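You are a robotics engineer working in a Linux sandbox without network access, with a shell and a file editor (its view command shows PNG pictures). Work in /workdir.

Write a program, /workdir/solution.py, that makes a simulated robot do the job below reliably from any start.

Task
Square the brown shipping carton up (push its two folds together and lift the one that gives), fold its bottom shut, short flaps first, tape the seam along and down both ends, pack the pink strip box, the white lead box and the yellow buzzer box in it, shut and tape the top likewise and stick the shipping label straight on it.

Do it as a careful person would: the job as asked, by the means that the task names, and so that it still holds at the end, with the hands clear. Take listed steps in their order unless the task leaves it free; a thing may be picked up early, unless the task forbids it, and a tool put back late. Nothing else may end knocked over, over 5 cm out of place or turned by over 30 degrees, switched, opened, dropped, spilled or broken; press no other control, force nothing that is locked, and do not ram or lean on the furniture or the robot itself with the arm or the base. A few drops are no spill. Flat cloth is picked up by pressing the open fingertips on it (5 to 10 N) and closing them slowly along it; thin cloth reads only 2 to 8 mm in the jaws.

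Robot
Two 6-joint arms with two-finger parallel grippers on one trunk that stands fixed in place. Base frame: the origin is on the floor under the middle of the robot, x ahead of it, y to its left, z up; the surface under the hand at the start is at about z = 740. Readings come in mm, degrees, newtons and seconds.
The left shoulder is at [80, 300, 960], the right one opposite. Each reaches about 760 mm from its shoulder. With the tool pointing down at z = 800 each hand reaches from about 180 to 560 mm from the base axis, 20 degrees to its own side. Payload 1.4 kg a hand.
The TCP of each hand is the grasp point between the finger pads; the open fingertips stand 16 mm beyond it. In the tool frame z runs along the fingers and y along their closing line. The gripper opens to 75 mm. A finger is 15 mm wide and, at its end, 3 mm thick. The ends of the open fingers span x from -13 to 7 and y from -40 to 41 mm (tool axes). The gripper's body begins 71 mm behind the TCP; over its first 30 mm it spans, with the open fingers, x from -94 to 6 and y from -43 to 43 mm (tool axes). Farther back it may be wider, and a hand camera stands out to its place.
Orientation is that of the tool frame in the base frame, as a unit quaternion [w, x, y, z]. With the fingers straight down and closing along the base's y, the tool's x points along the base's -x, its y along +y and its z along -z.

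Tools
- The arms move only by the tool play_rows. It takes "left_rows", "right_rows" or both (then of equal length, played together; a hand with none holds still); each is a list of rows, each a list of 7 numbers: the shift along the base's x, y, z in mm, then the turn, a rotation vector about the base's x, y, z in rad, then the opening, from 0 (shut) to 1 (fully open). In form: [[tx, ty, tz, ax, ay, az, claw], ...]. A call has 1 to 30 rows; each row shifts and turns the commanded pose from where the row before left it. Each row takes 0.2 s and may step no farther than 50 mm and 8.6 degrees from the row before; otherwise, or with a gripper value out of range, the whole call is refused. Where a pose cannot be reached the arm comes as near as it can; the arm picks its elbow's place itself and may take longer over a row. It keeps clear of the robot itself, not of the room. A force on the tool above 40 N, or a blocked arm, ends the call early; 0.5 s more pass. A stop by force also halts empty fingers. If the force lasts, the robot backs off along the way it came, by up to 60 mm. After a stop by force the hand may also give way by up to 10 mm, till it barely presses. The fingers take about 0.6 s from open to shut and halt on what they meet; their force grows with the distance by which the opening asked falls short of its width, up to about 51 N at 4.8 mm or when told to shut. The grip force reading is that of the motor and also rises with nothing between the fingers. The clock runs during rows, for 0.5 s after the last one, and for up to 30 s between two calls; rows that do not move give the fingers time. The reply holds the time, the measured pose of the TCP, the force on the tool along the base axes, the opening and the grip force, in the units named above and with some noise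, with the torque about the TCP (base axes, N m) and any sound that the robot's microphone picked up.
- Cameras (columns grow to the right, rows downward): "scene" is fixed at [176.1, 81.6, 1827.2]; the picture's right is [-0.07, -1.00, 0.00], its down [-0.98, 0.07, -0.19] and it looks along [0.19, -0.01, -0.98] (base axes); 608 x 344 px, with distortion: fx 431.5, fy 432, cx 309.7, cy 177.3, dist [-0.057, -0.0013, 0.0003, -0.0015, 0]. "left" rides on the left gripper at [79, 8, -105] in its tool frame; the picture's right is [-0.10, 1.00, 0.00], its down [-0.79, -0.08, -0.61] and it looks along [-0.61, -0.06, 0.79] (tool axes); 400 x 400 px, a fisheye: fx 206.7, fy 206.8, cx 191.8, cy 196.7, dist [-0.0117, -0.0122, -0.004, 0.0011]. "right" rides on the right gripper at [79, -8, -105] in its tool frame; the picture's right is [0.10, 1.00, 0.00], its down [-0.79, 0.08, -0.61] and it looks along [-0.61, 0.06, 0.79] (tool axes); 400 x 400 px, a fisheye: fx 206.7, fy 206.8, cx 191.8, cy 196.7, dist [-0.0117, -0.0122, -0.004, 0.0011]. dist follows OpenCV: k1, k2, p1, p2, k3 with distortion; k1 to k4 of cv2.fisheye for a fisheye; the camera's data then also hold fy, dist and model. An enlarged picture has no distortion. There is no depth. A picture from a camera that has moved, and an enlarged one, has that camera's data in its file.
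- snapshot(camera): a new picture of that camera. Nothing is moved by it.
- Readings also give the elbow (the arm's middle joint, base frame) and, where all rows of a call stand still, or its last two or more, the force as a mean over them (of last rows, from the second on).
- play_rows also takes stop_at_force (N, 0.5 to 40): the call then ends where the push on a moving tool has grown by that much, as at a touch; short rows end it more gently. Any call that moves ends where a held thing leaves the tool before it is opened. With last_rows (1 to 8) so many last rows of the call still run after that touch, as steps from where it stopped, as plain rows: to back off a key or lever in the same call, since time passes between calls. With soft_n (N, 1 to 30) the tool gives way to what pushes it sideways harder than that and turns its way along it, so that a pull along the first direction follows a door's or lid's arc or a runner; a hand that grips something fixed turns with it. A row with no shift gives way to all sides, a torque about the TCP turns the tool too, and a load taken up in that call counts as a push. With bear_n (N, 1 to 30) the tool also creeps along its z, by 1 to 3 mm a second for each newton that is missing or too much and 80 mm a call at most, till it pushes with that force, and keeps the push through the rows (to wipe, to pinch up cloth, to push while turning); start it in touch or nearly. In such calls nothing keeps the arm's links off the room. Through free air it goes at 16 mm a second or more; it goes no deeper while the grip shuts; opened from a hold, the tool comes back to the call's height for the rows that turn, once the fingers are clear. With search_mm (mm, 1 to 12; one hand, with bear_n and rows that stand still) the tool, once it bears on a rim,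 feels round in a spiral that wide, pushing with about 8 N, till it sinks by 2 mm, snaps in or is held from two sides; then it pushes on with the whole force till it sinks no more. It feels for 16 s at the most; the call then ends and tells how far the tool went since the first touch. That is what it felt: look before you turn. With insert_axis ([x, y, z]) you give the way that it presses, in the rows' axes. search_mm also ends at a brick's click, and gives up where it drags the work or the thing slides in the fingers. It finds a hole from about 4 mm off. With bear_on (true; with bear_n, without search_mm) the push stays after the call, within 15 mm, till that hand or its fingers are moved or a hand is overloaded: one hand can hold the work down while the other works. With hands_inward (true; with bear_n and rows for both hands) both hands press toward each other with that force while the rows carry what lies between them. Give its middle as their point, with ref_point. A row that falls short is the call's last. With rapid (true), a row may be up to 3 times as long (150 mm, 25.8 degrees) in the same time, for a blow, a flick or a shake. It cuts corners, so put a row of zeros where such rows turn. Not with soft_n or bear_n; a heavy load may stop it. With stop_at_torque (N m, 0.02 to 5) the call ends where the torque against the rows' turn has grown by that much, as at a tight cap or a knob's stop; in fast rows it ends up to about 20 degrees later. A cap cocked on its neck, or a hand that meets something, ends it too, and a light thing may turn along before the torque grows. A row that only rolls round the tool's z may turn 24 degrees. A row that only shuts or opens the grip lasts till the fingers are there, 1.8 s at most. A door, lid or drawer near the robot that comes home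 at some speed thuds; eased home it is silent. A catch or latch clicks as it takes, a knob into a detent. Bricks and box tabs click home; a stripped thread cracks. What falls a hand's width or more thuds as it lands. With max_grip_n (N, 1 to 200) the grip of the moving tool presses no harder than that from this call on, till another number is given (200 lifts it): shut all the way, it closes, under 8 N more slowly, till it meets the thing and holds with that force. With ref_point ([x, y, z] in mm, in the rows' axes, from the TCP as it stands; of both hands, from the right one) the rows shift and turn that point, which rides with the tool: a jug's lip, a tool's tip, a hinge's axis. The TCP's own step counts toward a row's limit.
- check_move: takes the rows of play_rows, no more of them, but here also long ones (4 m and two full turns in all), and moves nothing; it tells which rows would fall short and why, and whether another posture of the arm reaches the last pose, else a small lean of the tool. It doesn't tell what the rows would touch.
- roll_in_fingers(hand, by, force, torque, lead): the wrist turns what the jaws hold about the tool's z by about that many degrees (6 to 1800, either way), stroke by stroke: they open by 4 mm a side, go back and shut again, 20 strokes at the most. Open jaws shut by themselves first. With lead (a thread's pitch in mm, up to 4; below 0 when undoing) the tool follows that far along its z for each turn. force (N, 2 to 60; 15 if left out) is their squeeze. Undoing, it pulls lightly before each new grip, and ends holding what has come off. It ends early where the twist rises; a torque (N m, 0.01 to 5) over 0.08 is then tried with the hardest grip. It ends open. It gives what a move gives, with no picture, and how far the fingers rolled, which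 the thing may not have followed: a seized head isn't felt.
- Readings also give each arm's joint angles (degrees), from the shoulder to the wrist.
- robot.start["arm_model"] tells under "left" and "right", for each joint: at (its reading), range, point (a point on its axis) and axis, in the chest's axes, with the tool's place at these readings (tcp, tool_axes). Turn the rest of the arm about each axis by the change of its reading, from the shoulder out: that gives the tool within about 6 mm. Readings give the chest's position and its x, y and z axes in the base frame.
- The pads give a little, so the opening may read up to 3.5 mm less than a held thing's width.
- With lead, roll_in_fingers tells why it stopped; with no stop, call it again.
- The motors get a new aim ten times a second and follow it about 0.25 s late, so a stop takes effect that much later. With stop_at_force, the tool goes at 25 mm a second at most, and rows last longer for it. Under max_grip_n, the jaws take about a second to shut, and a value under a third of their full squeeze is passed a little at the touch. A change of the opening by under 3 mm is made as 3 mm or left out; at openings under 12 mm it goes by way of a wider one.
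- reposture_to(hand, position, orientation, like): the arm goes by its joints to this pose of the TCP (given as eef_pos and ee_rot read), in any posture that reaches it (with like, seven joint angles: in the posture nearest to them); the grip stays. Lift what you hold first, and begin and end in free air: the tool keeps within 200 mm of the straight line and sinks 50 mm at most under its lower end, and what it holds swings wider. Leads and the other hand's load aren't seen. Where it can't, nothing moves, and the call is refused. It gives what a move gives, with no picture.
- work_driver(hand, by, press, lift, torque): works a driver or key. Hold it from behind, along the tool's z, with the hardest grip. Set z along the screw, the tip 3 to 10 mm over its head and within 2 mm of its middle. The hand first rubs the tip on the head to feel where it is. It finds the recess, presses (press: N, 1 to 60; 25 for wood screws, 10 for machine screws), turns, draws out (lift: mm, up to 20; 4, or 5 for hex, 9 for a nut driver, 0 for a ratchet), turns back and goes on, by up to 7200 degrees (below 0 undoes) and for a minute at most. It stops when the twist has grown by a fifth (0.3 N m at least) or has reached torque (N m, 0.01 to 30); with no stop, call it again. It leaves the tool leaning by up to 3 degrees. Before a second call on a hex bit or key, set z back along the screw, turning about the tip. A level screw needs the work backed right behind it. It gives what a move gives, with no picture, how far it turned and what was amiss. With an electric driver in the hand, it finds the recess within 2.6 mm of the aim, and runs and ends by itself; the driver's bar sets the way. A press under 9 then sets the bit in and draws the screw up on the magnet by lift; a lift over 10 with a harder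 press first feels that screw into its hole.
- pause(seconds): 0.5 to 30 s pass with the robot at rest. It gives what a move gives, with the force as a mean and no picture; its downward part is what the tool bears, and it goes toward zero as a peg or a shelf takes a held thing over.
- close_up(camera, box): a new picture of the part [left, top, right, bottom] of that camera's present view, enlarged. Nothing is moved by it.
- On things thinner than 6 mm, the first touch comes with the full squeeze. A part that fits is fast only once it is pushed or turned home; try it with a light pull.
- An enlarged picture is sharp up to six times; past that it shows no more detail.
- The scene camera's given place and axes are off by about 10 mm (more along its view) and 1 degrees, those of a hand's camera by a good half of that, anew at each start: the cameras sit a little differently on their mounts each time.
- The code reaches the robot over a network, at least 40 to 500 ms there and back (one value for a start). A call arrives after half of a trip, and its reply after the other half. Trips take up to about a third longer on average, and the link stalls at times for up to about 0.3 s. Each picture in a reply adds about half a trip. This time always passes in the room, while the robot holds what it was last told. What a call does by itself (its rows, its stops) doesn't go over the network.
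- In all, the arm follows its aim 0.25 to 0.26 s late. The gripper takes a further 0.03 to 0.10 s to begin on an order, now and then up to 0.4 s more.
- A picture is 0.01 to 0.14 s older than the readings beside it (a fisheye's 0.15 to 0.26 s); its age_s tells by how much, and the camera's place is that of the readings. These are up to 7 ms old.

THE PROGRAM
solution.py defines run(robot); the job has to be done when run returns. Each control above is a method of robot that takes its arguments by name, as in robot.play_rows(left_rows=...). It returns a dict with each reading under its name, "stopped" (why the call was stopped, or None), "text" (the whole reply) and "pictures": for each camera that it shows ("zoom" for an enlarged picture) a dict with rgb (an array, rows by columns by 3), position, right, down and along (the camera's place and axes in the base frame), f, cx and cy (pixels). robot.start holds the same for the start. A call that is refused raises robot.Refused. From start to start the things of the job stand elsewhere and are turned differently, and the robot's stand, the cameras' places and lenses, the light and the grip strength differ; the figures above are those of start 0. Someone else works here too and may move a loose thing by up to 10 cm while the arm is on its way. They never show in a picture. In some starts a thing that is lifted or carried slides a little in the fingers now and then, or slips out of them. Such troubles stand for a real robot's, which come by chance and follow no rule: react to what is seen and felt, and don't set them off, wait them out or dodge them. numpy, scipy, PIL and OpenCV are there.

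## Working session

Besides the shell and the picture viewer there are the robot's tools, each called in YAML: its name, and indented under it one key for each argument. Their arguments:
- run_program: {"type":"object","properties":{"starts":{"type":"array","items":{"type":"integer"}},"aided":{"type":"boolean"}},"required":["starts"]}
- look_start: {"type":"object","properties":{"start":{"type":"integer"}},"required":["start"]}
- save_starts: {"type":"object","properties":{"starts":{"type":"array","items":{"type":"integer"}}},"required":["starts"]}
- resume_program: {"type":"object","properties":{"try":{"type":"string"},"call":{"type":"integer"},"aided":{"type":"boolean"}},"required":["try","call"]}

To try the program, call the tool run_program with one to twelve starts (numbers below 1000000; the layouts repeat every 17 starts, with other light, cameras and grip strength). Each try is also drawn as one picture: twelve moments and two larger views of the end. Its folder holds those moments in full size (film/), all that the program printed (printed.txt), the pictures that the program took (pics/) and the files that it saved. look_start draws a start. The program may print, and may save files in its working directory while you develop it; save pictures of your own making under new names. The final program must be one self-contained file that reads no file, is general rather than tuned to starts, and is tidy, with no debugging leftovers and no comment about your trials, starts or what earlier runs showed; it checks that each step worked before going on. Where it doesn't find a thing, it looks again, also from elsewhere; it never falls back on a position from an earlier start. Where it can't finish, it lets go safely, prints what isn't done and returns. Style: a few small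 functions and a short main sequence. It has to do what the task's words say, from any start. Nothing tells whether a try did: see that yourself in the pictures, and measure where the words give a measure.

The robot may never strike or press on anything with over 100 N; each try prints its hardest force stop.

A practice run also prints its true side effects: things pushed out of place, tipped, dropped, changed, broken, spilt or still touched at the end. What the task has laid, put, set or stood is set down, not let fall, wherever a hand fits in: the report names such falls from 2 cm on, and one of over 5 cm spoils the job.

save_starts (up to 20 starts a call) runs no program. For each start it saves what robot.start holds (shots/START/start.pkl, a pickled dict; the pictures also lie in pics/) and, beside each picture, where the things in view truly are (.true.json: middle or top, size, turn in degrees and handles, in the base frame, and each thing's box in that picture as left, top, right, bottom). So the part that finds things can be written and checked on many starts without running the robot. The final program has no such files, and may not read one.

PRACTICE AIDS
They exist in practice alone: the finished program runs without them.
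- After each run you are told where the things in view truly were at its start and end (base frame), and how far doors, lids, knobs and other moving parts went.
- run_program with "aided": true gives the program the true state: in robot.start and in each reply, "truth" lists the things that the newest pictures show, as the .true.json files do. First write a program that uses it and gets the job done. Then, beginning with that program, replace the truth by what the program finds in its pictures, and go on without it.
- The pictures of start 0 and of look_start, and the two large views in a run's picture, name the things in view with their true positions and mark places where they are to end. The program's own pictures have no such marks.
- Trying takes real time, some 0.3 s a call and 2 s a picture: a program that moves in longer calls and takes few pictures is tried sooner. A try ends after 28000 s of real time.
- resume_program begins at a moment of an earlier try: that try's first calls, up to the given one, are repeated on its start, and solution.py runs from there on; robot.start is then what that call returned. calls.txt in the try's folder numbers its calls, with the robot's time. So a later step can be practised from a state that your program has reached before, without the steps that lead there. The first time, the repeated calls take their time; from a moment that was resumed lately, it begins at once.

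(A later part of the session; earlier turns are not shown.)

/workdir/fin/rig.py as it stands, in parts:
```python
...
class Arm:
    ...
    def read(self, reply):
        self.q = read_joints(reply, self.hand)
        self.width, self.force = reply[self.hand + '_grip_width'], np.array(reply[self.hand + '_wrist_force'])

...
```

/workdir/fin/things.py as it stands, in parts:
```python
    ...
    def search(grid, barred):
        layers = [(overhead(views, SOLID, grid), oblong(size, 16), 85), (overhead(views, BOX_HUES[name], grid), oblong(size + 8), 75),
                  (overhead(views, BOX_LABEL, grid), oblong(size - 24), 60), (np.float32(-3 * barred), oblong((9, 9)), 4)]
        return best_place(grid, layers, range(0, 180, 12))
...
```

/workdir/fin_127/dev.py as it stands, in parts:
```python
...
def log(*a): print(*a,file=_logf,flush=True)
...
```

```bash
cd /workdir && for r in 139_start147 139_start151; do grep -n -B5 -A2 "40 N" runs/$r/trace.txt | cut -c1-330 | sed 's/stopped in.*/STOP/'; echo; done; grep -h "touch.* r at\|^lean\|unstuck" runs/13[289]_start*/log.txt | cut -c1-130 | tail -40
```

```text
145-200 t266.7 0 glance<see_carton<reach 
146-203 t268.7 3 move<push_folds<square_up | l q [-19.2  27.9 135.   -1.  -30.1 -28.5] trail [-0.2  0.9  0.4 -1.4 -0.1 -0.5] F [ 1.1  0.8  1.7  1.  -2.  -4. ] w 0.0 g 38 | r q [-17.6  32.1 121.7  26.3  33.9 -19. ] trail [ 0.2  0.8  0.6 -1.2 -0.6  0.7] F [ 0.  -1.1  1.7  7.   3.   0. ] w 12.0 g 0 
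147-204 t269.8 1 settle<push_folds<square_up | l q [-19.3  27.9 134.5  -2.5 -30.1 -28.5] trail [-0.1  0.9 -0.6 -0.6 -0.1 -0.5] F [-2.3  2.1  2.4  2.   3.  -4. ] w 0.0 g 39 | r q [-17.6  32.1 121.3  25.1  33.9 -18.8] trail [ 0.2 -0.9 -0.5 -0.4 -0.6  0.5] F [-0.7 -0.2 -3.   5.   2.   6. ] w 12.0 g 0 
148-205 t270.7 1 settle<push_folds<square_up | l q [-19.   27.9 134.5  -2.1 -30.1 -28.6] trail [ 0.1  0.9 -0.6  0.9 -0.1 -0.4] F [-2.7 -0.6  2.1  1.  -7.  -3. ] w 0.0 g 38 | r q [-17.6  32.  121.3  25.5  33.9 -18.8] trail [ 0.2 -1.  -0.5  0.8 -0.6  0.5] F [-0.2  0.3 -2.2 -1.  -4.   1. ] w 12.0 g 0 
149-206 t272.8 7 move<push_folds<square_up | l q [-19.3  30.8 134.5  -3.5 -28.7 -28.8] trail [-0.3  1.7  0.2 -0.9  1.3  0.2] F [-0.2  1.4  5.9  2.   6.   1. ] w 0.0 g 39 | r q [-17.6  33.7 122.2  23.5  33.5 -18.9] trail [ 0.4  1.6  0.7 -1.4 -1.   0.6] F [-0.9 -1.   6.6 -3.   3.   2. ] w 12.0 g 0 
150:207 t275.0 11 move<push_folds<square_up | l q [-18.8  30.8 134.9  -4.3 -29.7 -28.1] trail [ 0.   1.9  1.1 -1.6 -0.4  1.1] F [-0.2  0.1  0.  -2.  -4.   0. ] w 0.0 g 39 | r q [-15.5  32.1 124.3  21.   32.5 -16.1] trail [ 3.3  0.   2.3 -1.3  3.6  3.6] F [-1.   1.1  0.2  4.  -1.  -1. ] w 12.0 g 0 STOP
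151-208 t276.8 6 move<push_to<push_folds | l q [-21.6  30.7 133.3 -14.2 -41.3 -29.8] trail [-0.3 -0.7 -0.8 -1.6 -1.7 -0.7] F [-0.3  0.8 -1.5 12.  -1.  -1. ] w 0.0 g 39 | r q [-10.   33.9 126.8  29.6  51.3 -11.2] trail [ 0.8  0.8  1.1 -0.2  2.5  1.4] F [ 0.6 -0.6  0.5 -9.  -7.   3. ] w 12.0 g 0 
152-209 t277.9 2 move<push_to<push_folds | l q [-21.6  30.7 133.1 -14.6 -41.8 -29.9] trail [-0.3 -0.7 -0.6 -1.2 -1.2 -0.6] F [-1.3  0.2 -0.9  3.  -1.   1. ] w 0.0 g 38 | r q [-10.2  31.5 125.2  34.   52.4 -10.9] trail [ 0.3 -1.2  0.3  0.1  1.5  0.3] F [ 0.1 -0.1 -2.  -9.   3.   0. ] w 12.0 g 0 

162-222 t257.2 0 glance<see_carton<reach 
163-225 t259.2 3 move<push_folds<square_up | l q [ -7.7  26.4 137.8   8.2 -30.5 -12.7] trail [-0.4  0.7  0.7 -1.4  0.5 -1. ] F [-0.2  1.3  2.  -4.   1.  -5. ] w 0.0 g 40 | r q [ -7.2  22.5 140.5   6.8  31.2   0.2] trail [ 0.2  0.9  0.5 -1.3 -0.5  0.4] F [-0.1 -1.6  1.7  4.   1.   8. ] w 12.0 g 0 
164-226 t260.0 1 settle<push_folds<square_up | l q [ -7.7  26.3 137.2   7.  -30.5 -13.3] trail [-0.4 -0.9 -0.2 -1.  -1.  -0.7] F [-1.1  0.2 -1.8  5.   4.  -4. ] w 0.0 g 40 | r q [ -7.1  22.7 140.    5.6  31.4   0.1] trail [ 0.1  0.7 -0.6 -0.8  0.8 -0.5] F [-2.4  0.1  2.1 -3.  11.  -2. ] w 12.0 g 0 
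165-227 t260.8 1 settle<push_folds<square_up | l q [ -7.8  26.3 137.6   7.2 -31.1 -13.2] trail [-0.3 -1.2  0.7  0.7 -0.8  0.6] F [ 1.3  0.3 -1.4  6.  -6.   4. ] w 0.0 g 40 | r q [ -7.3  22.7 139.8   6.   31.5  -0.1] trail [-0.2 -1.  -0.4  0.6  0.9 -0.3] F [ 0.7 -0.1 -1.5 -9.   2.  -5. ] w 12.0 g 0 
166-228 t262.8 7 move<push_folds<square_up | l q [ -7.9  29.  138.5   4.8 -30.8 -13.1] trail [-0.4  1.7  0.5 -1.3  1.7 -0.3] F [-1.   2.3  8.2  0.  -4.  -2. ] w 0.0 g 40 | r q [ -7.1  24.5 140.5   4.   31.5   0. ] trail [ 0.4  2.   1.  -1.9 -0.2  0.6] F [ -0.6  -3.9  10.8 -11.    4.    2. ] w 11.8 g 0 
167:229 t265.5 10 move<push_folds<square_up | l q [ -7.4  29.2 138.6   4.6 -31.7 -12.7] trail [-0.5  1.9  0.3 -2.2  0.3  0.5] F [ 0.6 -0.4 -0.2  1.  -1.   2. ] w 0.0 g 41 | r q [ -4.1  23.4 142.    1.   29.6   4.7] trail [ 2.9  1.8  1.3 -2.3  3.3  2.2] F [-0.3  0.9 -0.5  3.  -2.   0. ] w 12.0 g 0 STOP
168-230 t267.3 6 move<push_to<push_folds | l q [ -8.9  29.2 137.7   2.4 -33.8 -13.8] trail [ -2.6   0.6  -1.9  -5.  -11.5  -3.3] F [ -3.4  16.1   3.6  17.    0.  -10. ] w 0.0 g 40 | r q [ -2.8  23.9 141.5   3.1  35.2   4.6] trail [ 4.   2.1  0.6 -0.  16.4  3.9] F [ -2.7 -16.7   4.7 -53.   -4.   -2. ] w 13.1 g 6 
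169-231 t268.4 2 move<push_to<push_folds | l q [ -8.9  29.2 137.5   0.5 -33.6 -13.8] trail [ -2.6   0.6  -1.7  -3.1 -11.7  -3.3] F [-1.7 16.4  2.   5.   1.  -7. ] w 0.0 g 40 | r q [ -2.8  21.2 141.    8.6  35.2   3.6] trail [ 3.2 -0.5  0.5 -0.  16.6  4.7] F [ -0.8 -15.5  -2.5 -46.   -7.   -7. ] w 13.1 g 6 

   touch t191 r at [ 388.2 -184.9  759.5] err [-2.5  4.4  3.8] 0.7deg F [ 2.2 -4.   2.6] w 11.8
   touch t245 r at [ 371.2 -235.9  757.4] err [-3.7 -0.4  1.7] 0.8deg F [ 2.6 -6.7  3.3] w 12.0
   touch t270 r at [ 424.1 -235.5  758.3] err [-5.1  3.9  2.6] 1.0deg F [ 3.4 -3.9  2.4] w 11.8
   touch t311 r at [ 324.1 -258.6  758.6] err [-5.4  2.9  2.9] 0.9deg F [ 0.5 -4.1  1.4] w 11.6
   touch t346 r at [ 398.9 -227.4  757.2] err [-5.2  4.8  1.5] 1.5deg F [ 3.5 -3.6  0.2] w 11.8
   touch t228 r at [ 315.4 -256.8  755.4] err [-8.   5.2 -0.3] 1.8deg F [ 2.3 -4.1 -0.9] w 11.9
   touch t194 r at [ 402.3 -233.3  755. ] err [-7.1  2.  -0.7] 1.9deg F [ 3.4 -5.7  0.1] w 11.8
   touch t346 r at [ 343.5 -280.1  757.5] err [-7.4  2.   1.8] 1.4deg F [ 1.8 -6.6  2.7] w 11.8
   touch t314 r at [ 397.5 -227.2  756.9] err [-5.9  5.5  1.2] 1.8deg F [ 3.6 -4.4 -1. ] w 11.8
   touch t248 r at [ 416.6 -241.4  756.9] err [-2.8  1.   1.2] 1.0deg F [ 5.  -6.   2.2] w 11.8
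   touch t238 r at [ 325.7 -235.7  770.7] err [  2.2 -20.2  15. ] 6.3deg F [-10.5 -14.9  21.4] w 12.2
   touch t277 r at [ 322.  -233.7  770.5] err [ -1.7 -17.6  14.9] 6.2deg F [-10.3 -16.1  20.6] w 12.2
   touch t315 r at [ 322.6 -232.7  770.6] err [ -1.2 -17.4  14.9] 6.1deg F [-11.5 -15.8  21.6] w 12.2
   touch t353 r at [ 316.9 -233.8  759.1] err [0. 0. 0.] 0.0deg F [-1.3  0.8  2.2] w 12.1
   touch t432 r at [ 330. -239.  774.] err [ -1.2 -16.8  18.3] 5.0deg F [-11.2 -14.3  22.3] w 12.1
   touch t513 r at [ 319.  -246.4  759. ] err [ -1.2 -21.4   3.3] 4.3deg F [ -0.7 -17.1  15.4] w 12.6
   touch t200 r at [ 410.7 -180.6  759.2] err [-3.9  4.6  3.5] 1.0deg F [ 5.2 -4.9  2.5] w 11.8
lean 13
   touch t214 r at [ 378.1 -215.9  757.4] err [-2.6  0.5  2. ] 0.3deg F [ 3.7 -5.3  3.6] w 11.7
lean 10
   touch t236 r at [ 425.5 -236.9  758.3] err [-1.8  2.3  2.7] 0.5deg F [ 2.  -2.1 -1.1] w 11.9
lean 10
   touch t416 r at [ 319.7 -263.5  760. ] err [-4.  -0.7  4.3] 1.1deg F [ 0.5 -9.   4.3] w 11.8
lean 10
   touch t204 r at [ 325.5 -260.3  756.9] err [-7.8  4.9  1.2] 1.7deg F [ 2.  -3.   0.2] w 12.0
lean 13
   touch t275 r at [ 350.9 -294.7  758.3] err [0. 0. 0.] 0.0deg F [-1.   1.1  0.2] w 12.0
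lean 13
   touch t340 r at [ 344.7 -276.5  758. ] err [-6.4  1.2  2.6] 1.6deg F [ 2.5 -7.1  2.3] w 12.0
lean 10
   touch t255 r at [ 396.5 -239.9  758.4] err [-2.8 -0.5  2.7] 0.8deg F [ 3.6 -7.5  1.6] w 11.9
lean 10
   touch t306 r at [ 419.1 -235.4  757.5] err [-2.5  1.8  1.9] 1.3deg F [ 4.8 -6.1  2.3] w 11.8
lean 16
   touch t266 r at [ 319.8 -230.9  759.9] err [0. 0. 0.] 0.0deg F [-0.3  0.9 -0.5] w 12.0
lean 10
   touch t432 r at [ 399.1 -230.6  759.1] err [-3.7  4.6  3.4] 0.8deg F [ 2.9 -3.8  1.6] w 11.9
lean 10
   touch t221 r at [ 408.6 -185.2  759.6] err [-1.9  4.6  4. ] 0.8deg F [ 4.3 -3.8  1.8] w 11.8
```

```bash
cd /workdir && python3 - <<'E'
import glob,re
for f in sorted(glob.glob('runs/13[02789]_start*/trace.txt')):
    L=[l for l in open(f) if 'move<push_folds' in l or 'push_to' in l]
    lg=open(f.replace('trace','log')).read(); lean=re.findall(r'^lean (\d+)',lg,re.M)
    for i,l in enumerate(L):
        if 'push_to' in l and i>=2 and 'push_to' not in L[i-1]:
            F=lambda l:re.findall(r' F \[([^]]*)\]',l)[-1].split()[:3]
            print(f.split('/')[1],int(f.split('start')[1].split('/')[0])%17,lean[:1],'down',F(L[i-2]),'slid',F(L[i-1]),'STOP' if 'stopped' in L[i-1] else '')
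E
sed -n 1,76p fin/carton.py
```

```text
130_start102 0 [] down ['2.8', '-1.1', '5.6'] slid ['3.4', '-3.4', '1.7'] 
130_start104 2 [] down ['-2.3', '-2.1', '4.4'] slid ['3.9', '-6.2', '1.8'] 
130_start105 3 [] down ['3.4', '-1.3', '7.2'] slid ['3.9', '-3.8', '1.1'] 
130_start106 4 [] down ['-0.2', '-4.2', '9.9'] slid ['1.', '-3.9', '2.9'] 
130_start107 5 [] down ['0.4', '-2.', '5.4'] slid ['4.2', '-5.', '0.6'] 
130_start109 7 [] down ['-1.2', '-1.8', '7.7'] slid ['1.1', '-6.', '3.2'] 
130_start110 8 [] down ['0.1', '-1.7', '5.7'] slid ['5.1', '-5.8', '2.8'] 
130_start111 9 [] down ['-1.7', '-2.', '5.6'] slid ['0.4', '-4.3', '-1.7'] 
130_start115 13 [] down ['0.7', '-2.8', '7.'] slid ['3.6', '-6.8', '2.6'] 
130_start116 14 [] down ['-0.2', '-1.2', '4.9'] slid ['4.6', '-4.9', '1.7'] 
130_start117 15 [] down ['-0.6', '-3.1', '11.6'] slid ['-3.6', '-19.4', '22.4'] 
130_start118 16 [] down ['0.9', '-2.4', '6.7'] slid ['2.7', '-6.', '1.6'] 
132_start119 0 [] down ['1.6', '-2.1', '6.3'] slid ['2.2', '-4.', '2.6'] 
132_start120 1 [] down ['1.2', '-1.5', '5.8'] slid ['2.6', '-6.7', '3.3'] 
132_start121 2 [] down ['0.7', '-0.5', '5.9'] slid ['3.4', '-3.9', '2.4'] 
132_start123 4 [] down ['-0.6', '-1.6', '7.4'] slid ['0.5', '-4.1', '1.4'] 
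132_start125 6 [] down ['1.3', '-1.6', '5.'] slid ['3.5', '-3.6', '0.2'] 
132_start128 9 [] down ['-1.1', '-1.7', '4.8'] slid ['2.3', '-4.1', '-0.9'] 
132_start129 10 [] down ['-1.4', '-0.5', '4.'] slid ['3.4', '-5.7', '0.1'] 
132_start130 11 [] down ['0.9', '-2.7', '5.5'] slid ['1.8', '-6.6', '2.7'] 
132_start131 12 [] down ['-0.1', '-1.5', '4.5'] slid ['3.6', '-4.4', '-1.'] 
132_start133 14 [] down ['-1.1', '-1.7', '4.2'] slid ['5.', '-6.', '2.2'] 
132_start134 15 [] down ['-11.3', '-3.7', '24.3'] slid ['-10.5', '-14.9', '21.4'] 
132_start134 15 [] down ['-13.3', '-6.4', '26.9'] slid ['-10.3', '-16.1', '20.6'] 
132_start134 15 [] down ['-13.8', '-4.6', '25.8'] slid ['-11.5', '-15.8', '21.6'] 
132_start134 15 [] down ['-6.4', '-2.7', '14.4'] slid ['-1.3', '0.8', '2.2'] STOP
132_start134 15 [] down ['-12.8', '-3.6', '25.3'] slid ['-11.2', '-14.3', '22.3'] 
132_start134 15 [] down ['-0.8', '-4.6', '10.1'] slid ['-0.7', '-17.1', '15.4'] 
132_start136 0 [] down ['1.5', '-1.8', '5.4'] slid ['5.2', '-4.9', '2.5'] 
137_start134 15 ['22'] down ['-1.6', '-4.7', '12.8'] slid ['-6.7', '-21.8', '26.3'] 
138_start137 1 ['13'] down ['2.2', '-2.6', '7.6'] slid ['3.7', '-5.3', '3.6'] 
138_start139 3 ['10'] down ['1.1', '-2.1', '4.7'] slid ['2.', '-2.1', '-1.1'] 
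138_start143 7 ['10'] down ['-1.5', '-1.8', '8.7'] slid ['0.5', '-9.', '4.3'] 
138_start145 9 ['10'] down ['-2.3', '-1.6', '7.2'] slid ['2.', '-3.', '0.2'] 
139_start147 11 ['13'] down ['-0.9', '-1.', '6.6'] slid ['-1.', '1.1', '0.2'] STOP
139_start147 11 ['13'] down ['-0.2', '-1.3', '5.'] slid ['2.5', '-7.1', '2.3'] 
139_start149 13 ['10'] down ['-0.7', '-2.5', '5.'] slid ['3.6', '-7.5', '1.6'] 
139_start150 14 ['10'] down ['-1.4', '-1.4', '4.5'] slid ['4.8', '-6.1', '2.3'] 
139_start151 15 ['16'] down ['-0.6', '-3.9', '10.8'] slid ['-0.3', '0.9', '-0.5'] STOP
139_start152 16 ['10'] down ['0.7', '-2.5', '6.8'] slid ['2.9', '-3.8', '1.6'] 
139_start153 0 ['10'] down ['0.5', '-1.9', '6.2'] slid ['4.3', '-3.8', '1.8'] 
from things import *

FLAPS = ('near', 'far', 'left', 'right')
FLAT_OPENING = pose((-2, -50.5, 0), turn(X, 90))


class Carton:
    """The carton as seen from the opening S that is being worked on: the angle of its walls, of each flap, and of the flaps at the other end."""

    def __init__(self, S, **angles):
        self.S, self.angles = S, {'walls': 90.0, 'other': 0.0, **dict.fromkeys(FLAPS, 0.0), **angles}

    def lies(self):
        return abs(self.S[2, 2]) < 0.5

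    def slant(self):
        """From the middle of the opening to the middle of the far wall."""
        return turn(Z, self.angles['walls']) @ (75, 0, 0) + 2 * Y

    def changed(self, x=0, y=0, yaw=0, **angles):
        """The carton slid on the table and with other angles; the near wall stays in place as the walls turn."""
        new = Carton(self.S, **{**self.angles, **angles})
        new.S = slid(self.S, (x, y, yaw)) @ pose(new.slant() - self.slant())
        return new

    def panels(self):
        """Walls and flaps, each as its middle and two half edges."""
        across = turn(Z, self.angles['walls']) @ X
        outward = np.cross(across, Z)
        sides = [(-self.slant(), 110 * X, -Y, 0), (self.slant(), 110 * X, Y, 0), (-110 * X - 2 * outward, 73 * across, -outward, 4), (110 * X + 2 * outward, 73 * across, outward, 4)]
        panels = []
        for name, (middle, half, out, sunk) in zip(FLAPS, sides):
            panels.append((middle - 50.5 * Z, half * 1.02, (50.5 - sunk) * Z))
            for angle, end in ((self.angles[name], 1), (self.angles['other'], -1)):
                flap = 38.5 * (np.cos(np.radians(angle)) * end * Z - np.sin(np.radians(angle)) * out)
                panels.append((middle + (end * (50.5 - sunk) - 50.5) * Z + flap, half, flap))
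        panels = np.array(panels) @ self.S[:3, :3].T
        panels[:, 0] += self.S[:3, 3]
        return panels

    def corners(self):
        panels = self.panels()
        return panels[:, :1] + vec((1, 1), (1, -1), (-1, -1), (-1, 1)) @ panels[:, 1:]

    def block(self):
        points = apply(inv(self.S), self.corners().reshape(-1, 3))
        return self.S @ pose((points.max(0) + points.min(0)) / 2), np.ptp(points, axis=0) / 2 + 2

    def turned_over(self):
        """The same carton, shut at this end, as seen from its other opening."""
        return Carton(self.S @ pose((0, 0, -101), turn(X, 180)), walls=180 - self.angles['walls'], other=90.0)


def flat_carton(middle):
    """The flat carton whose outline has this middle."""
    return Carton(pose((*middle[:2, 3], TABLE + 6.6), middle[:3, :3]) @ FLAT_OPENING, walls=2)


def flat_middle(carton):
    """The middle of a lying carton's outline once it is pressed flat."""
    return carton.changed(walls=2).S @ inv(FLAT_OPENING)


def under(carton):
    """The frame on the table under the middle of a lying carton's lower wall."""
    return carton.S @ pose(-carton.slant() - (0, 2, 50.5), turn(X, -90))


def far_wall_frame(carton):
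    """The opening as it will be when the walls are square and the far wall has stayed in place."""
    return carton.S @ pose(carton.slant() - 77 * Y)


def by_far_wall(S, **angles):
    """The carton whose far wall stands as that of a square carton at S does."""
    return Carton(S @ pose(77 * Y - Carton(S, **angles).slant()), **angles)
```

```bash
cd /workdir && for r in 139_start150 139_start151 138_start145 132_start133; do echo "## $r"; awk '/^== 3/{f=1} /^== 4/{f=0} f' runs/$r/log.txt | cut -c1-150 | grep -v "score\|gun \|label \|pink \|white \|yellow "; done; awk '/^== 4/{f=1} f' runs/139_start151/log.txt | head -34 | cut -c1-150
```

```text
## 139_start150
== 3 fold_long_flaps call 320 t467
site (0, -20, 0) worth 10
   #22 t474 slr [407.2 -68.9 918. ] yaw 1.4 tip 0 w=87 n=0 f=2 l=64 r=66 fit 0.39 | off [1.2 0.3] -0.1 f+5 tip 0
   #23 t486 slr [407.1 -69.9 918. ] yaw 1.0 tip 0 w=87 n=0 f=2 l=64 r=66 fit 0.44 | off [ 0.2 -0.1] -0.3 f+5 tip 0
   bridge t494 r at [360.8 -21.1 929. ] err [-4.8 -3.1 -4.1] 1.4deg F [ 1.1 -0.1  6.6] w 0.0
   far t504 l at [427.   36.2 938.3] err [-2.1  1.7 -0.1] 0.9deg F [1.5 1.2 3.7] w 2.7
   #24 t513 slr [408.4 -69.2 918. ] yaw 2.2 tip 0 w=87 n=1 f=67 l=89 r=89 fit 0.42 | off [-0.5 -1.7] 0.0  tip 0
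    near 15 6 [-22.1  10.7  57.4]
    near 17 4 [-21.8  11.8  53.9]
    near 18 5 [-21.7  12.4  53.8]
    near 20 7 [-21.8  14.8  53.6]
    near 21 8 [-22.   15.9  53.8]
    near 24 10 [-21.1  18.5  52.8]
    near 33 11 [-21.4  26.8  49.3]
    near 46 10 [-21.6  38.6  42. ]
    near 50 9 [-22.3  42.4  39.1]
    near 51 9 [-22.5  41.7  37.9]
    near 51 11 [-21.6  40.9  37.3]
    near 50 12 [-22.2  40.6  37.7]
    near 50 12 [-21.7  40.4  37.6]
    near 50 12 [-21.7  40.4  37.6]
   #25 t538 slr [411.1 -68.7 918. ] yaw 3.3 tip 0 w=87 n=65 f=72 l=89 r=89 fit 0.35 | off [-0.1 -1.9] 0.8 n+15 tip 0
   #26 t550 slr [451.2 -77.4 918. ] yaw 1.7 tip 0 w=87 n=27 f=40 l=89 r=89 fit 0.40 | off [ 0.6 -0.7] 0.9  tip 0
MISHAP the long flaps did not fold call 381 
   #27 t570 sr [450.3 -75.8 918. ] yaw 1.3 tip 0 w=86 n=28 f=41 l=88 r=90 fit 0.51 | off [-0.4  0.9] 0.5  tip 0
   #33 t587 slr [450.3 -76.6 918. ] yaw 1.5 tip 0 w=86 n=28 f=40 l=88 r=90 fit 0.42 | off [-0.4  0.1] 0.7  tip 0
   flap t592 l at [490.2  29.7 962.7] err [2.8 1.3 1.6] 0.9deg F [-3.9  1.7  0.3] w 2.5
site (0, -20, 0) worth 10
   #34 t599 slr [411.3 -68.6 918. ] yaw 0.6 tip 0 w=86 n=28 f=40 l=88 r=90 fit 0.49 | off [-0.2 -0. ] 1.1  tip 1
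   far t603 l at [432.6  37.4 937. ] err [-1.5  1.8 -1.4] 0.6deg F [-0.2  0.5  3.5] w 2.5
   #35 t611 slr [412.8 -70.4 918. ] yaw 0.7 tip 0 w=86 n=27 f=68 l=89 r=89 fit 0.34 | off [ 0.7 -2.5] 0.8  tip 1
    near 33 6 [-24.5  33.4  58.8]
    near 49 4 [-24.4  47.9  45.3]
    near 50 4 [-21.5  47.3  43.4]
    near 52 6 [-22.8  50.   42.9]
   #36 t626 slr [410.1 -71.4 918. ] yaw -0.0 tip 0 w=86 n=65 f=67 l=89 r=89 fit 0.34 | off [ 0.1 -1.2] 0.7 n+11 tip 0
   #37 t637 slr [418.1 -82.8 918. ] yaw 0.4 tip 0 w=86 n=46 f=45 l=89 r=89 fit 0.42 | off [ 0.8 -0.7] 0.8  tip 0
## 139_start151
== 3 fold_long_flaps call 367 t425
site (0, 0, 0) worth 10
   #27 t431 slr [402.3 -54.8 918. ] yaw 0.7 tip 0 w=88 n=0 f=-1 l=56 r=65 fit 0.41 | off [-0.3  1.5] 0.3  tip 1
   #28 t441 slr [403.8 -55.6 918. ] yaw 0.7 tip 0 w=88 n=0 f=-1 l=56 r=65 fit 0.47 | off [0.7 0.2] 0.3  tip 0
   bridge t449 r at [359.7 -10.4 926.5] err [-2.8 -6.9 -6.6] 2.1deg F [-0.4  0.1  6.5] w 0.0
   far t458 l at [424.8  48.4 939.9] err [-1.6 -0.3  1.5] 0.9deg F [0.4 0.3 3.5] w 2.7
   #29 t467 slr [405.6 -57.  918. ] yaw 2.0 tip 0 w=88 n=-3 f=69 l=89 r=89 fit 0.34 | off [ 1.9 -2.5] 0.7  tip 1
    near 9 6 [-19.7   4.7  59.4]
    near 13 5 [-19.6   8.9  60.5]
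    near 14 6 [-19.5  10.3  59.5]
    near 16 8 [-19.3  11.9  58.7]
    near 20 9 [-19.6  15.7  58.1]
    near 30 10 [-19.2  25.8  54.5]
    near 40 9 [-18.6  34.6  46.7]
    near 46 8 [-19.1  40.   43.3]
    near 45 8 [-19.7  39.5  44. ]
    near 45 10 [-19.2  39.4  44.4]
    near 45 12 [-18.8  39.1  43.4]
    near 45 12 [-18.8  39.1  43.4]
    near 45 12 [-18.8  39.1  43.4]
    near 45 12 [-18.9  39.1  43.4]
   #30 t487 slr [408.8 -53.1 918. ] yaw 3.2 tip 0 w=88 n=65 f=69 l=89 r=89 fit 0.34 | off [ 0.2 -1.4] 0.3 n+13 tip 0
   #31 t497 slr [453.6 -56.9 918. ] yaw 3.1 tip 0 w=88 n=28 f=40 l=89 r=89 fit 0.40 | off [-0.4 -0.3] -0.2  tip 0
MISHAP the long flaps did not fold call 430 
   #32 t514 sr [452.5 -54.8 918. ] yaw 3.2 tip 0 w=88 n=31 f=39 l=84 r=85 fit 0.58 | off [-1.5  1.8] -0.2  tip 0
camera left (-180, 15, 40, 230) 10 0.97
## 138_start145
== 3 fold_long_flaps call 311 t397
site (-20, 0, 0) worth 10
   #23 t406 slr [385.3 -49.2 918. ] yaw 1.1 tip 0 w=86 n=0 f=3 l=58 r=64 fit 0.21 | off [0.2 1.3] -0.2 f+5 r+4 tip 0
   #24 t416 slr [384.9 -51.1 918. ] yaw 0.1 tip 0 w=86 n=0 f=3 l=58 r=64 fit 0.28 | off [-0.3  0.2] -1.1 f+5 r+4 tip 0
   bridge t424 r at [341.7   0.2 931.4] err [-2.5 -1.3 -1.7] 0.6deg F [ 0.3 -0.4  6.8] w 0.0
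   far t433 l at [408.2  51.4 940.7] err [-0.4 -1.6  2.3] 0.9deg F [1.4 0.2 4. ] w 2.5
   #25 t442 slr [383.2 -42.6 918. ] yaw -0.5 tip 0 w=86 n=-0 f=68 l=89 r=89 fit 0.24 | off [0.7 0.3] -0.5  tip 1
    near 13 6 [-25.8   8.5  61. ]
    near 16 5 [-25.4  12.6  62.8]
    near 16 6 [-26.3  13.3  62.3]
    near 18 7 [-26.9  14.7  61.2]
    near 20 9 [-26.8  17.   60.6]
    near 28 10 [-26.3  26.2  57.8]
    near 37 9 [-26.2  35.8  53.2]
    near 39 9 [-25.4  36.6  51.7]
    near 38 10 [-26.7  35.7  51.5]
    near 41 12 [-25.3  37.5  49.7]
    near 41 12 [-25.4  38.3  49.7]
    near 41 12 [-25.4  38.4  49.8]
    near 41 12 [-25.4  38.4  49.8]
    near 41 12 [-25.7  38.2  49.9]
   #26 t464 slr [384.1 -43.7 918. ] yaw -1.1 tip 0 w=86 n=65 f=68 l=89 r=89 fit 0.19 | off [-2.7 -2.3] -2.3 n+20 tip 0
   #27 t477 slr [422.8 -55.1 918. ] yaw 2.6 tip 0 w=86 n=30 f=42 l=89 r=89 fit 0.16 | off [-3.1 -1.8] -2.4 n+5 l+4 tip 0
MISHAP the long flaps did not fold call 370 
   #28 t498 sr [420.8 -56.  918. ] yaw 3.2 tip 0 w=90 n=27 f=41 l=90 r=87 fit 0.64 | off [-5.  -2.8] -1.9 l+5 tip 0
camera left (-180, 15, 40, 230) 10 0.97
   #35 t524 slr [422.5 -56.1 918. ] yaw 2.4 tip 0 w=90 n=27 f=42 l=90 r=87 fit 0.30 | off [-3.4 -2.8] -2.6 f+4 l+5 tip 0
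   flap t529 l at [459.5  48.5 961. ] err [ 2.  -1.1  0.2] 0.7deg F [ 3.9 -1.1  0. ] w 2.7
site (-20, 0, 0) worth 10
   #36 t535 slr [387.8 -49.4 918. ] yaw 0.9 tip 0 w=90 n=27 f=42 l=90 r=87 fit 0.32 | off [1.1 1. ] -0.4 l+5 tip 1
   far t539 l at [410.3  54.7 938. ] err [ 0.3 -0.3 -0.4] 1.2deg F [1.2 0.6 4.8] w 2.5
   #37 t548 slr [385.6 -45.7 918. ] yaw 0.8 tip 0 w=90 n=26 f=67 l=89 r=89 fit 0.22 | off [-1.3 -1.3] -1.2  tip 0
    near 34 6 [-27.7  34.5  59.2]
    near 49 4 [-27.8  50.8  48. ]
    near 51 4 [-27.1  52.8  46. ]
    near 52 5 [-27.2  53.2  45.2]
   #38 t561 slr [379.9 -48.  918. ] yaw -0.7 tip 0 w=90 n=65 f=69 l=89 r=89 fit 0.19 | off [-3.3 -2.4] -2.1 n+14 tip 0
   #39 t574 slr [382.9 -63.1 918. ] yaw 0.4 tip 0 w=90 n=51 f=51 l=89 r=89 fit 0.23 | off [-1.8 -1.4] -1.5 n+5 f+5 tip 0
## 132_start133
== 3 fold_long_flaps call 323 t387
site (0, -20, 0) worth 10
   #23 t392 slr [406.4 -75.8 918. ] yaw 0.4 tip 0 w=87 n=0 f=2 l=61 r=70 fit 0.38 | off [ 1.6 -2.4] -0.8 f+5 r+6 tip 0
   #24 t401 slr [406.2 -76.9 918. ] yaw 0.1 tip 0 w=87 n=0 f=2 l=61 r=70 fit 0.41 | off [ 1.1 -2.9] -0.9 f+5 r+6 tip 0
   bridge t407 r at [359.9 -26.2 928. ] err [-5.6 -2.  -5.1] 1.7deg F [0.3 0.4 6.4] w 0.0
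   far t416 l at [429.3  25.9 937.7] err [-0.6 -1.3 -0.7] 1.2deg F [ 0.1 -1.1  3.8] w 2.7
   #25 t425 slr [408.5 -77.4 918. ] yaw 1.0 tip 0 w=87 n=0 f=67 l=89 r=89 fit 0.41 | off [ 1.  -3.3] 0.4  tip 0
    near 14 6 [-23.7  10.1  59.2]
    near 17 4 [-23.4  12.3  58. ]
    near 18 5 [-22.5  13.7  57.6]
    near 19 7 [-23.   14.3  57. ]
    near 19 8 [-22.4  14.6  57.4]
    near 25 10 [-21.8  20.8  55.7]
    near 38 10 [-22.1  33.4  48.8]
    near 47 9 [-21.8  41.1  42.7]
    near 48 8 [-22.9  42.5  42.5]
    near 47 10 [-22.5  41.5  42.7]
    near 48 12 [-22.1  40.6  41.5]
    near 47 12 [-22.1  40.3  41.6]
    near 48 12 [-22.3  40.7  41.5]
    near 48 12 [-22.3  40.7  41.5]
   #26 t444 slr [410.1 -77.1 918. ] yaw 1.7 tip 0 w=87 n=65 f=65 l=89 r=89 fit 0.33 | off [-0.2 -3.6] 0.3 n+18 f-4 tip 0
   #27 t453 slr [451.  -86.4 918. ] yaw 0.0 tip 0 w=87 n=25 f=40 l=89 r=89 fit 0.32 | off [ 1.4 -3.2] 0.6  tip 0
MISHAP the long flaps did not fold call 384 
   #28 t470 sr [449.  -85.5 918. ] yaw -1.2 tip 0 w=89 n=25 f=40 l=91 r=88 fit 0.51 | off [-0.6 -2.4] -0.5 l+6 tip 0
   #34 t482 slr [448.7 -85.8 918. ] yaw -1.1 tip 0 w=89 n=25 f=40 l=91 r=88 fit 0.44 | off [-0.9 -2.6] -0.5 l+6 tip 0
   flap t488 l at [489.7  18.  959.2] err [-1.3  0.5 -2.4] 0.3deg F [ 3.6 -1.  -1. ] w 2.7
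site (0, -20, 0) worth 10
   #35 t493 slr [405.1 -73.9 918. ] yaw 0.4 tip 0 w=89 n=25 f=40 l=91 r=88 fit 0.50 | off [-1.4 -2.4] -0.2 l+6 tip 0
   far t496 l at [428.9  29.2 936.3] err [ 0.7 -1.1 -2.1] 0.6deg F [0.5 0.1 3.2] w 2.7
   #36 t503 slr [406.9 -73.  918. ] yaw 1.5 tip 0 w=89 n=26 f=66 l=89 r=89 fit 0.39 | off [ 0.9 -2.6] 0.8  tip 0
    near 34 6 [-25.6  33.3  57.6]
    near 48 4 [-25.6  45.5  45.4]
    near 49 4 [-24.7  45.7  43.7]
    near 50 5 [-25.3  47.2  44.2]
    near 50 7 [-25.3  47.   44. ]
    near 49 9 [-24.6  46.   43.6]
    near 50 11 [-24.1  46.4  42.9]
    near 50 12 [-24.4  45.7  42.5]
    near 50 12 [-23.7  46.2  42.5]
    near 50 12 [-23.7  46.3  42.6]
    near 50 12 [-23.7  46.3  42.6]
    near 50 12 [-23.7  46.3  42.6]
    near 50 12 [-23.9  46.7  42.6]
    near 50 12 [-23.9  46.8  43.1]
   #37 t523 slr [402.2 -75.2 918. ] yaw 0.4 tip 0 w=89 n=65 f=65 l=89 r=89 fit 0.31 | off [-0.3 -2.7] 0.3 n+13 f-5 tip 0
   #38 t533 slr [409.1 -92.1 918. ] yaw 1.0 tip 0 w=89 n=44 f=45 l=89 r=89 fit 0.41 | off [ 1. -3.] 0.7  tip 0
== 4 tape_seam call 453 t524
site (0, 0, 0) worth 10
shy 0
   #39 t540 slr [452.2 -55.7 918. ] yaw 3.3 tip 0 w=88 n=31 f=39 l=84 r=85 fit 0.36 | off [-1.8  0.9] -0.1  tip 0
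   slid t550 l at [364.1  41.6 903.8] err [ 0.8 -7.6  3.3] 2.0deg F [-4.2  3.6 -2.4] w 56.2
   slid t550 r at [ 411.8 -202.7  901.8] err [-1.2  6.6  1.3] 2.2deg F [-2.7 -1.9  0.3] w 56.2
   #40 t553 slr [393.7 -79.8 918. ] yaw 45.2 tip 0 w=88 n=31 f=39 l=84 r=85 fit 0.35 | off [0.5 2.2] -0.6 n+5 tip 0
turning grip 0 10
gun stand (0, -20, 30) -44 -> 10
    gun score 1.61
   #41 t564 gun [ 348. -433.] -2 err [-0.5  1.9] -0.6 ['s', 'r']
    arrived [-2.5  1.2  0.6]
   grip t573 r at [ 289.9 -448.9  761.8] err [ 0.8 -0.5 -1.2] 0.6deg F [ 2.8 -2.5  2.2] w 21.8
    gun score 1.65
   #42 t585 gun [ 356. -452.] 28 err [-0.4  0.9] 0.0 ['s', 'r']
turning grip 25 10
    gun score 1.53
   #43 t594 gun [ 355. -453.] 28 err [-1.1 -0.7] -0.3 ['s', 'r']
    arrived [-1.7  0.6  0.4]
   grip t603 r at [ 324.  -487.2  764.4] err [-1.9  0.9  0.4] 0.1deg F [ 0.1 -2.6  0.1] w 21.9
   #44 t612 sl [394.3 -81.5 918. ] yaw 45.7 tip 0 w=88 n=27 f=37 l=84 r=85 fit 0.36 | off [2.3 1. ] -0.7  tip 0
MISHAP a long flap stands up call 527 
    gun score 1.55
   #45 t633 gun [ 358. -456.] 30 err [-1.4  0.2] -0.4 ['s', 'r']
   #46 t639 sr [393.1 -79.1 918. ] yaw 46.2 tip 0 w=88 n=25 f=41 l=77 r=86 fit 0.50 | off [1.2 3.3] -0.1 l-8 tip 0
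    gun score 2.00
   #47 t639 gun [ 359. -456.] 30 err [-0.7  1.1] -0.4 ['s', 'r']
    label score 2.29
   #48 t639 label [ 460. -287.] 1 err [-1.3  2.6] 0.2 ['s', 'r']
    yellow score 4.17 0.75 1.82
   #49 t639 yellow [412. 383.] 97 err [-0.6 -1.2] 0.9 ['s', 'l']
    pink score 4.92 0.90 1.55
   #50 t639 pink [356. 474.] 0 err [ 0.4 -2.7] 0.1 ['s', 'l']
    white score 2.15 -0.04 0.81
```

```bash
cd /workdir && python3 - <<'E'
import glob,re
for f in sorted(glob.glob('runs/13[0289]_start*/log.txt')):
    L=open(f).read().split('\n'); o=[]
    for i,l in enumerate(L[:-3]):
        if l.startswith('    near') and not L[i+1].startswith('    near'):
            c=[x for x in L[i+1:i+6] if ' fit ' in x][:2]
            if len(c)<2: continue
            x=[[float(v) for v in re.search(r'\[([^]]*)\]',k)[1].split()] for k in c]
            tr=re.search(r' n([+-]\d+)',c[0].split('|')[-1])
            o.append('%s/%sN true %d dx %3.0f dy %3.0f %s'%(l.split()[1],l.split()[2],65-int(tr[1]) if tr else 65,x[1][0]-x[0][0],x[1][1]-x[0][1],re.search(r'n=\S+ f=\S+',c[1])[0]))
    if o: print(f[5:17],'%2d'%(int(f.split('start')[1].split('/')[0])%17),' | '.join(o))
E
```

```text
130_start102  0 52/12N true 58 dx   0 dy -11 n=44 f=45 | 55/8N true 65 dx  -6 dy  -6 n=48 f=43
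130_start104  2 57/8N true 65 dx  -1 dy -12 n=45 f=44 | 56/7N true 65 dx  -4 dy  -6 n=47 f=43
130_start105  3 59/8N true 65 dx  -3 dy -20 n=47 f=44 | 61/7N true 65 dx  -3 dy  -7 n=47 f=45
130_start106  4 53/7N true 58 dx   2 dy -18 n=46 f=45 | 62/7N true 69 dx  -3 dy  -7 n=48 f=43
130_start107  5 51/12N true 58 dx   3 dy  -5 n=46 f=44 | 61/8N true 65 dx   0 dy  -1 n=47 f=43
130_start109  7 53/12N true 65 dx  -2 dy -14 n=47 f=44 | 56/8N true 65 dx  -3 dy  -4 n=47 f=43
130_start110  8 49/12N true 52 dx  20 dy -12 n=44 f=46 | 59/8N true 65 dx  -4 dy  -8 n=47 f=45
130_start111  9 54/8N true 57 dx  -7 dy -12 n=51 f=48 | 58/6N true 65 dx   0 dy  -0 n=48 f=47
130_start115 13 56/8N true 65 dx  -1 dy  -9 n=46 f=44 | 53/8N true 56 dx   9 dy  -3 n=46 f=46
130_start117 15 48/12N true 54 dx   7 dy -13 n=44 f=45 | 58/7N true 65 dx  -5 dy  -5 n=46 f=43
130_start118 16 45/12N true 52 dx   1 dy -18 n=46 f=45 | 59/6N true 65 dx  -2 dy  -3 n=47 f=45
132_start119  0 53/8N true 53 dx  14 dy -13 n=45 f=45 | 59/8N true 76 dx  -4 dy  -5 n=48 f=46
132_start121  2 50/12N true 56 dx   2 dy -17 n=44 f=44 | 53/8N true 65 dx  -5 dy  -8 n=47 f=44
132_start123  4 53/8N true 56 dx  11 dy -13 n=46 f=47 | 57/7N true 70 dx  -5 dy  -7 n=49 f=44
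132_start125  6 57/8N true 65 dx -10 dy -13 n=48 f=45 | 55/7N true 70 dx  -8 dy -12 n=49 f=48
132_start128  9 54/8N true 65 dx -14 dy -14 n=47 f=44 | 56/7N true 65 dx  -1 dy  -2 n=46 f=43
132_start129 10 59/8N true 65 dx  -2 dy -14 n=46 f=43 | 63/7N true 65 dx   0 dy  -2 n=49 f=42
132_start130 11 57/7N true 57 dx  -2 dy -16 n=47 f=45 | 55/7N true 65 dx  -3 dy  -5 n=48 f=43
132_start131 12 57/7N true 57 dx   1 dy -15 n=52 f=47 | 59/8N true 65 dx  -4 dy  -8 n=49 f=47
132_start133 14 48/12N true 47 dx  41 dy  -9 n=25 f=40 | 50/12N true 52 dx   7 dy -17 n=44 f=45 | 61/7N true 65 dx   1 dy  -2 n=50 f=44
132_start134 15 42/12N true 47 dx   9 dy -13 n=47 f=46 | 54/8N true 65 dx  -5 dy  -6 n=47 f=44
132_start136  0 53/7N true 57 dx  -3 dy -16 n=45 f=44 | 62/7N true 76 dx -18 dy -13 n=43 f=40
138_start137  1 52/8N true 52 dx  -0 dy -18 n=46 f=44 | 58/7N true 65 dx  -5 dy  -8 n=48 f=43
138_start139  3 54/8N true 52 dx  20 dy -16 n=44 f=39 | 53/8N true 65 dx  -5 dy  -5 n=48 f=44
138_start143  7 53/7N true 65 dx  -7 dy -12 n=47 f=44 | 54/8N true 65 dx  -3 dy  -9 n=48 f=45
138_start145  9 41/12N true 45 dx  39 dy -11 n=30 f=42 | 52/5N true 51 dx   3 dy -15 n=51 f=51 | 55/7N true 65 dx  -2 dy  -4 n=51 f=44
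139_start147 11 55/7N true 65 dx -11 dy -12 n=46 f=44 | 55/7N true 65 dx  -6 dy -10 n=47 f=43
139_start149 13 50/12N true 49 dx   6 dy -16 n=45 f=45 | 53/8N true 65 dx  -4 dy  -8 n=47 f=44
139_start150 14 50/12N true 50 dx  40 dy  -9 n=27 f=40 | 52/6N true 54 dx   8 dy -11 n=46 f=45 | 61/8N true 65 dx   1 dy  -2 n=47 f=45
139_start151 15 45/12N true 52 dx  45 dy  -4 n=28 f=40 | 52/4N true 54 dx  18 dy -13 n=46 f=39
139_start152 16 48/12N true 55 dx  13 dy -15 n=48 f=46 | 53/8N true 71 dx -18 dy -14 n=42 f=43
139_start153  0 47/12N true 52 dx  20 dy -16 n=47 f=39 | 52/8N true 71 dx  -0 dy  -0 n=48 f=44
```

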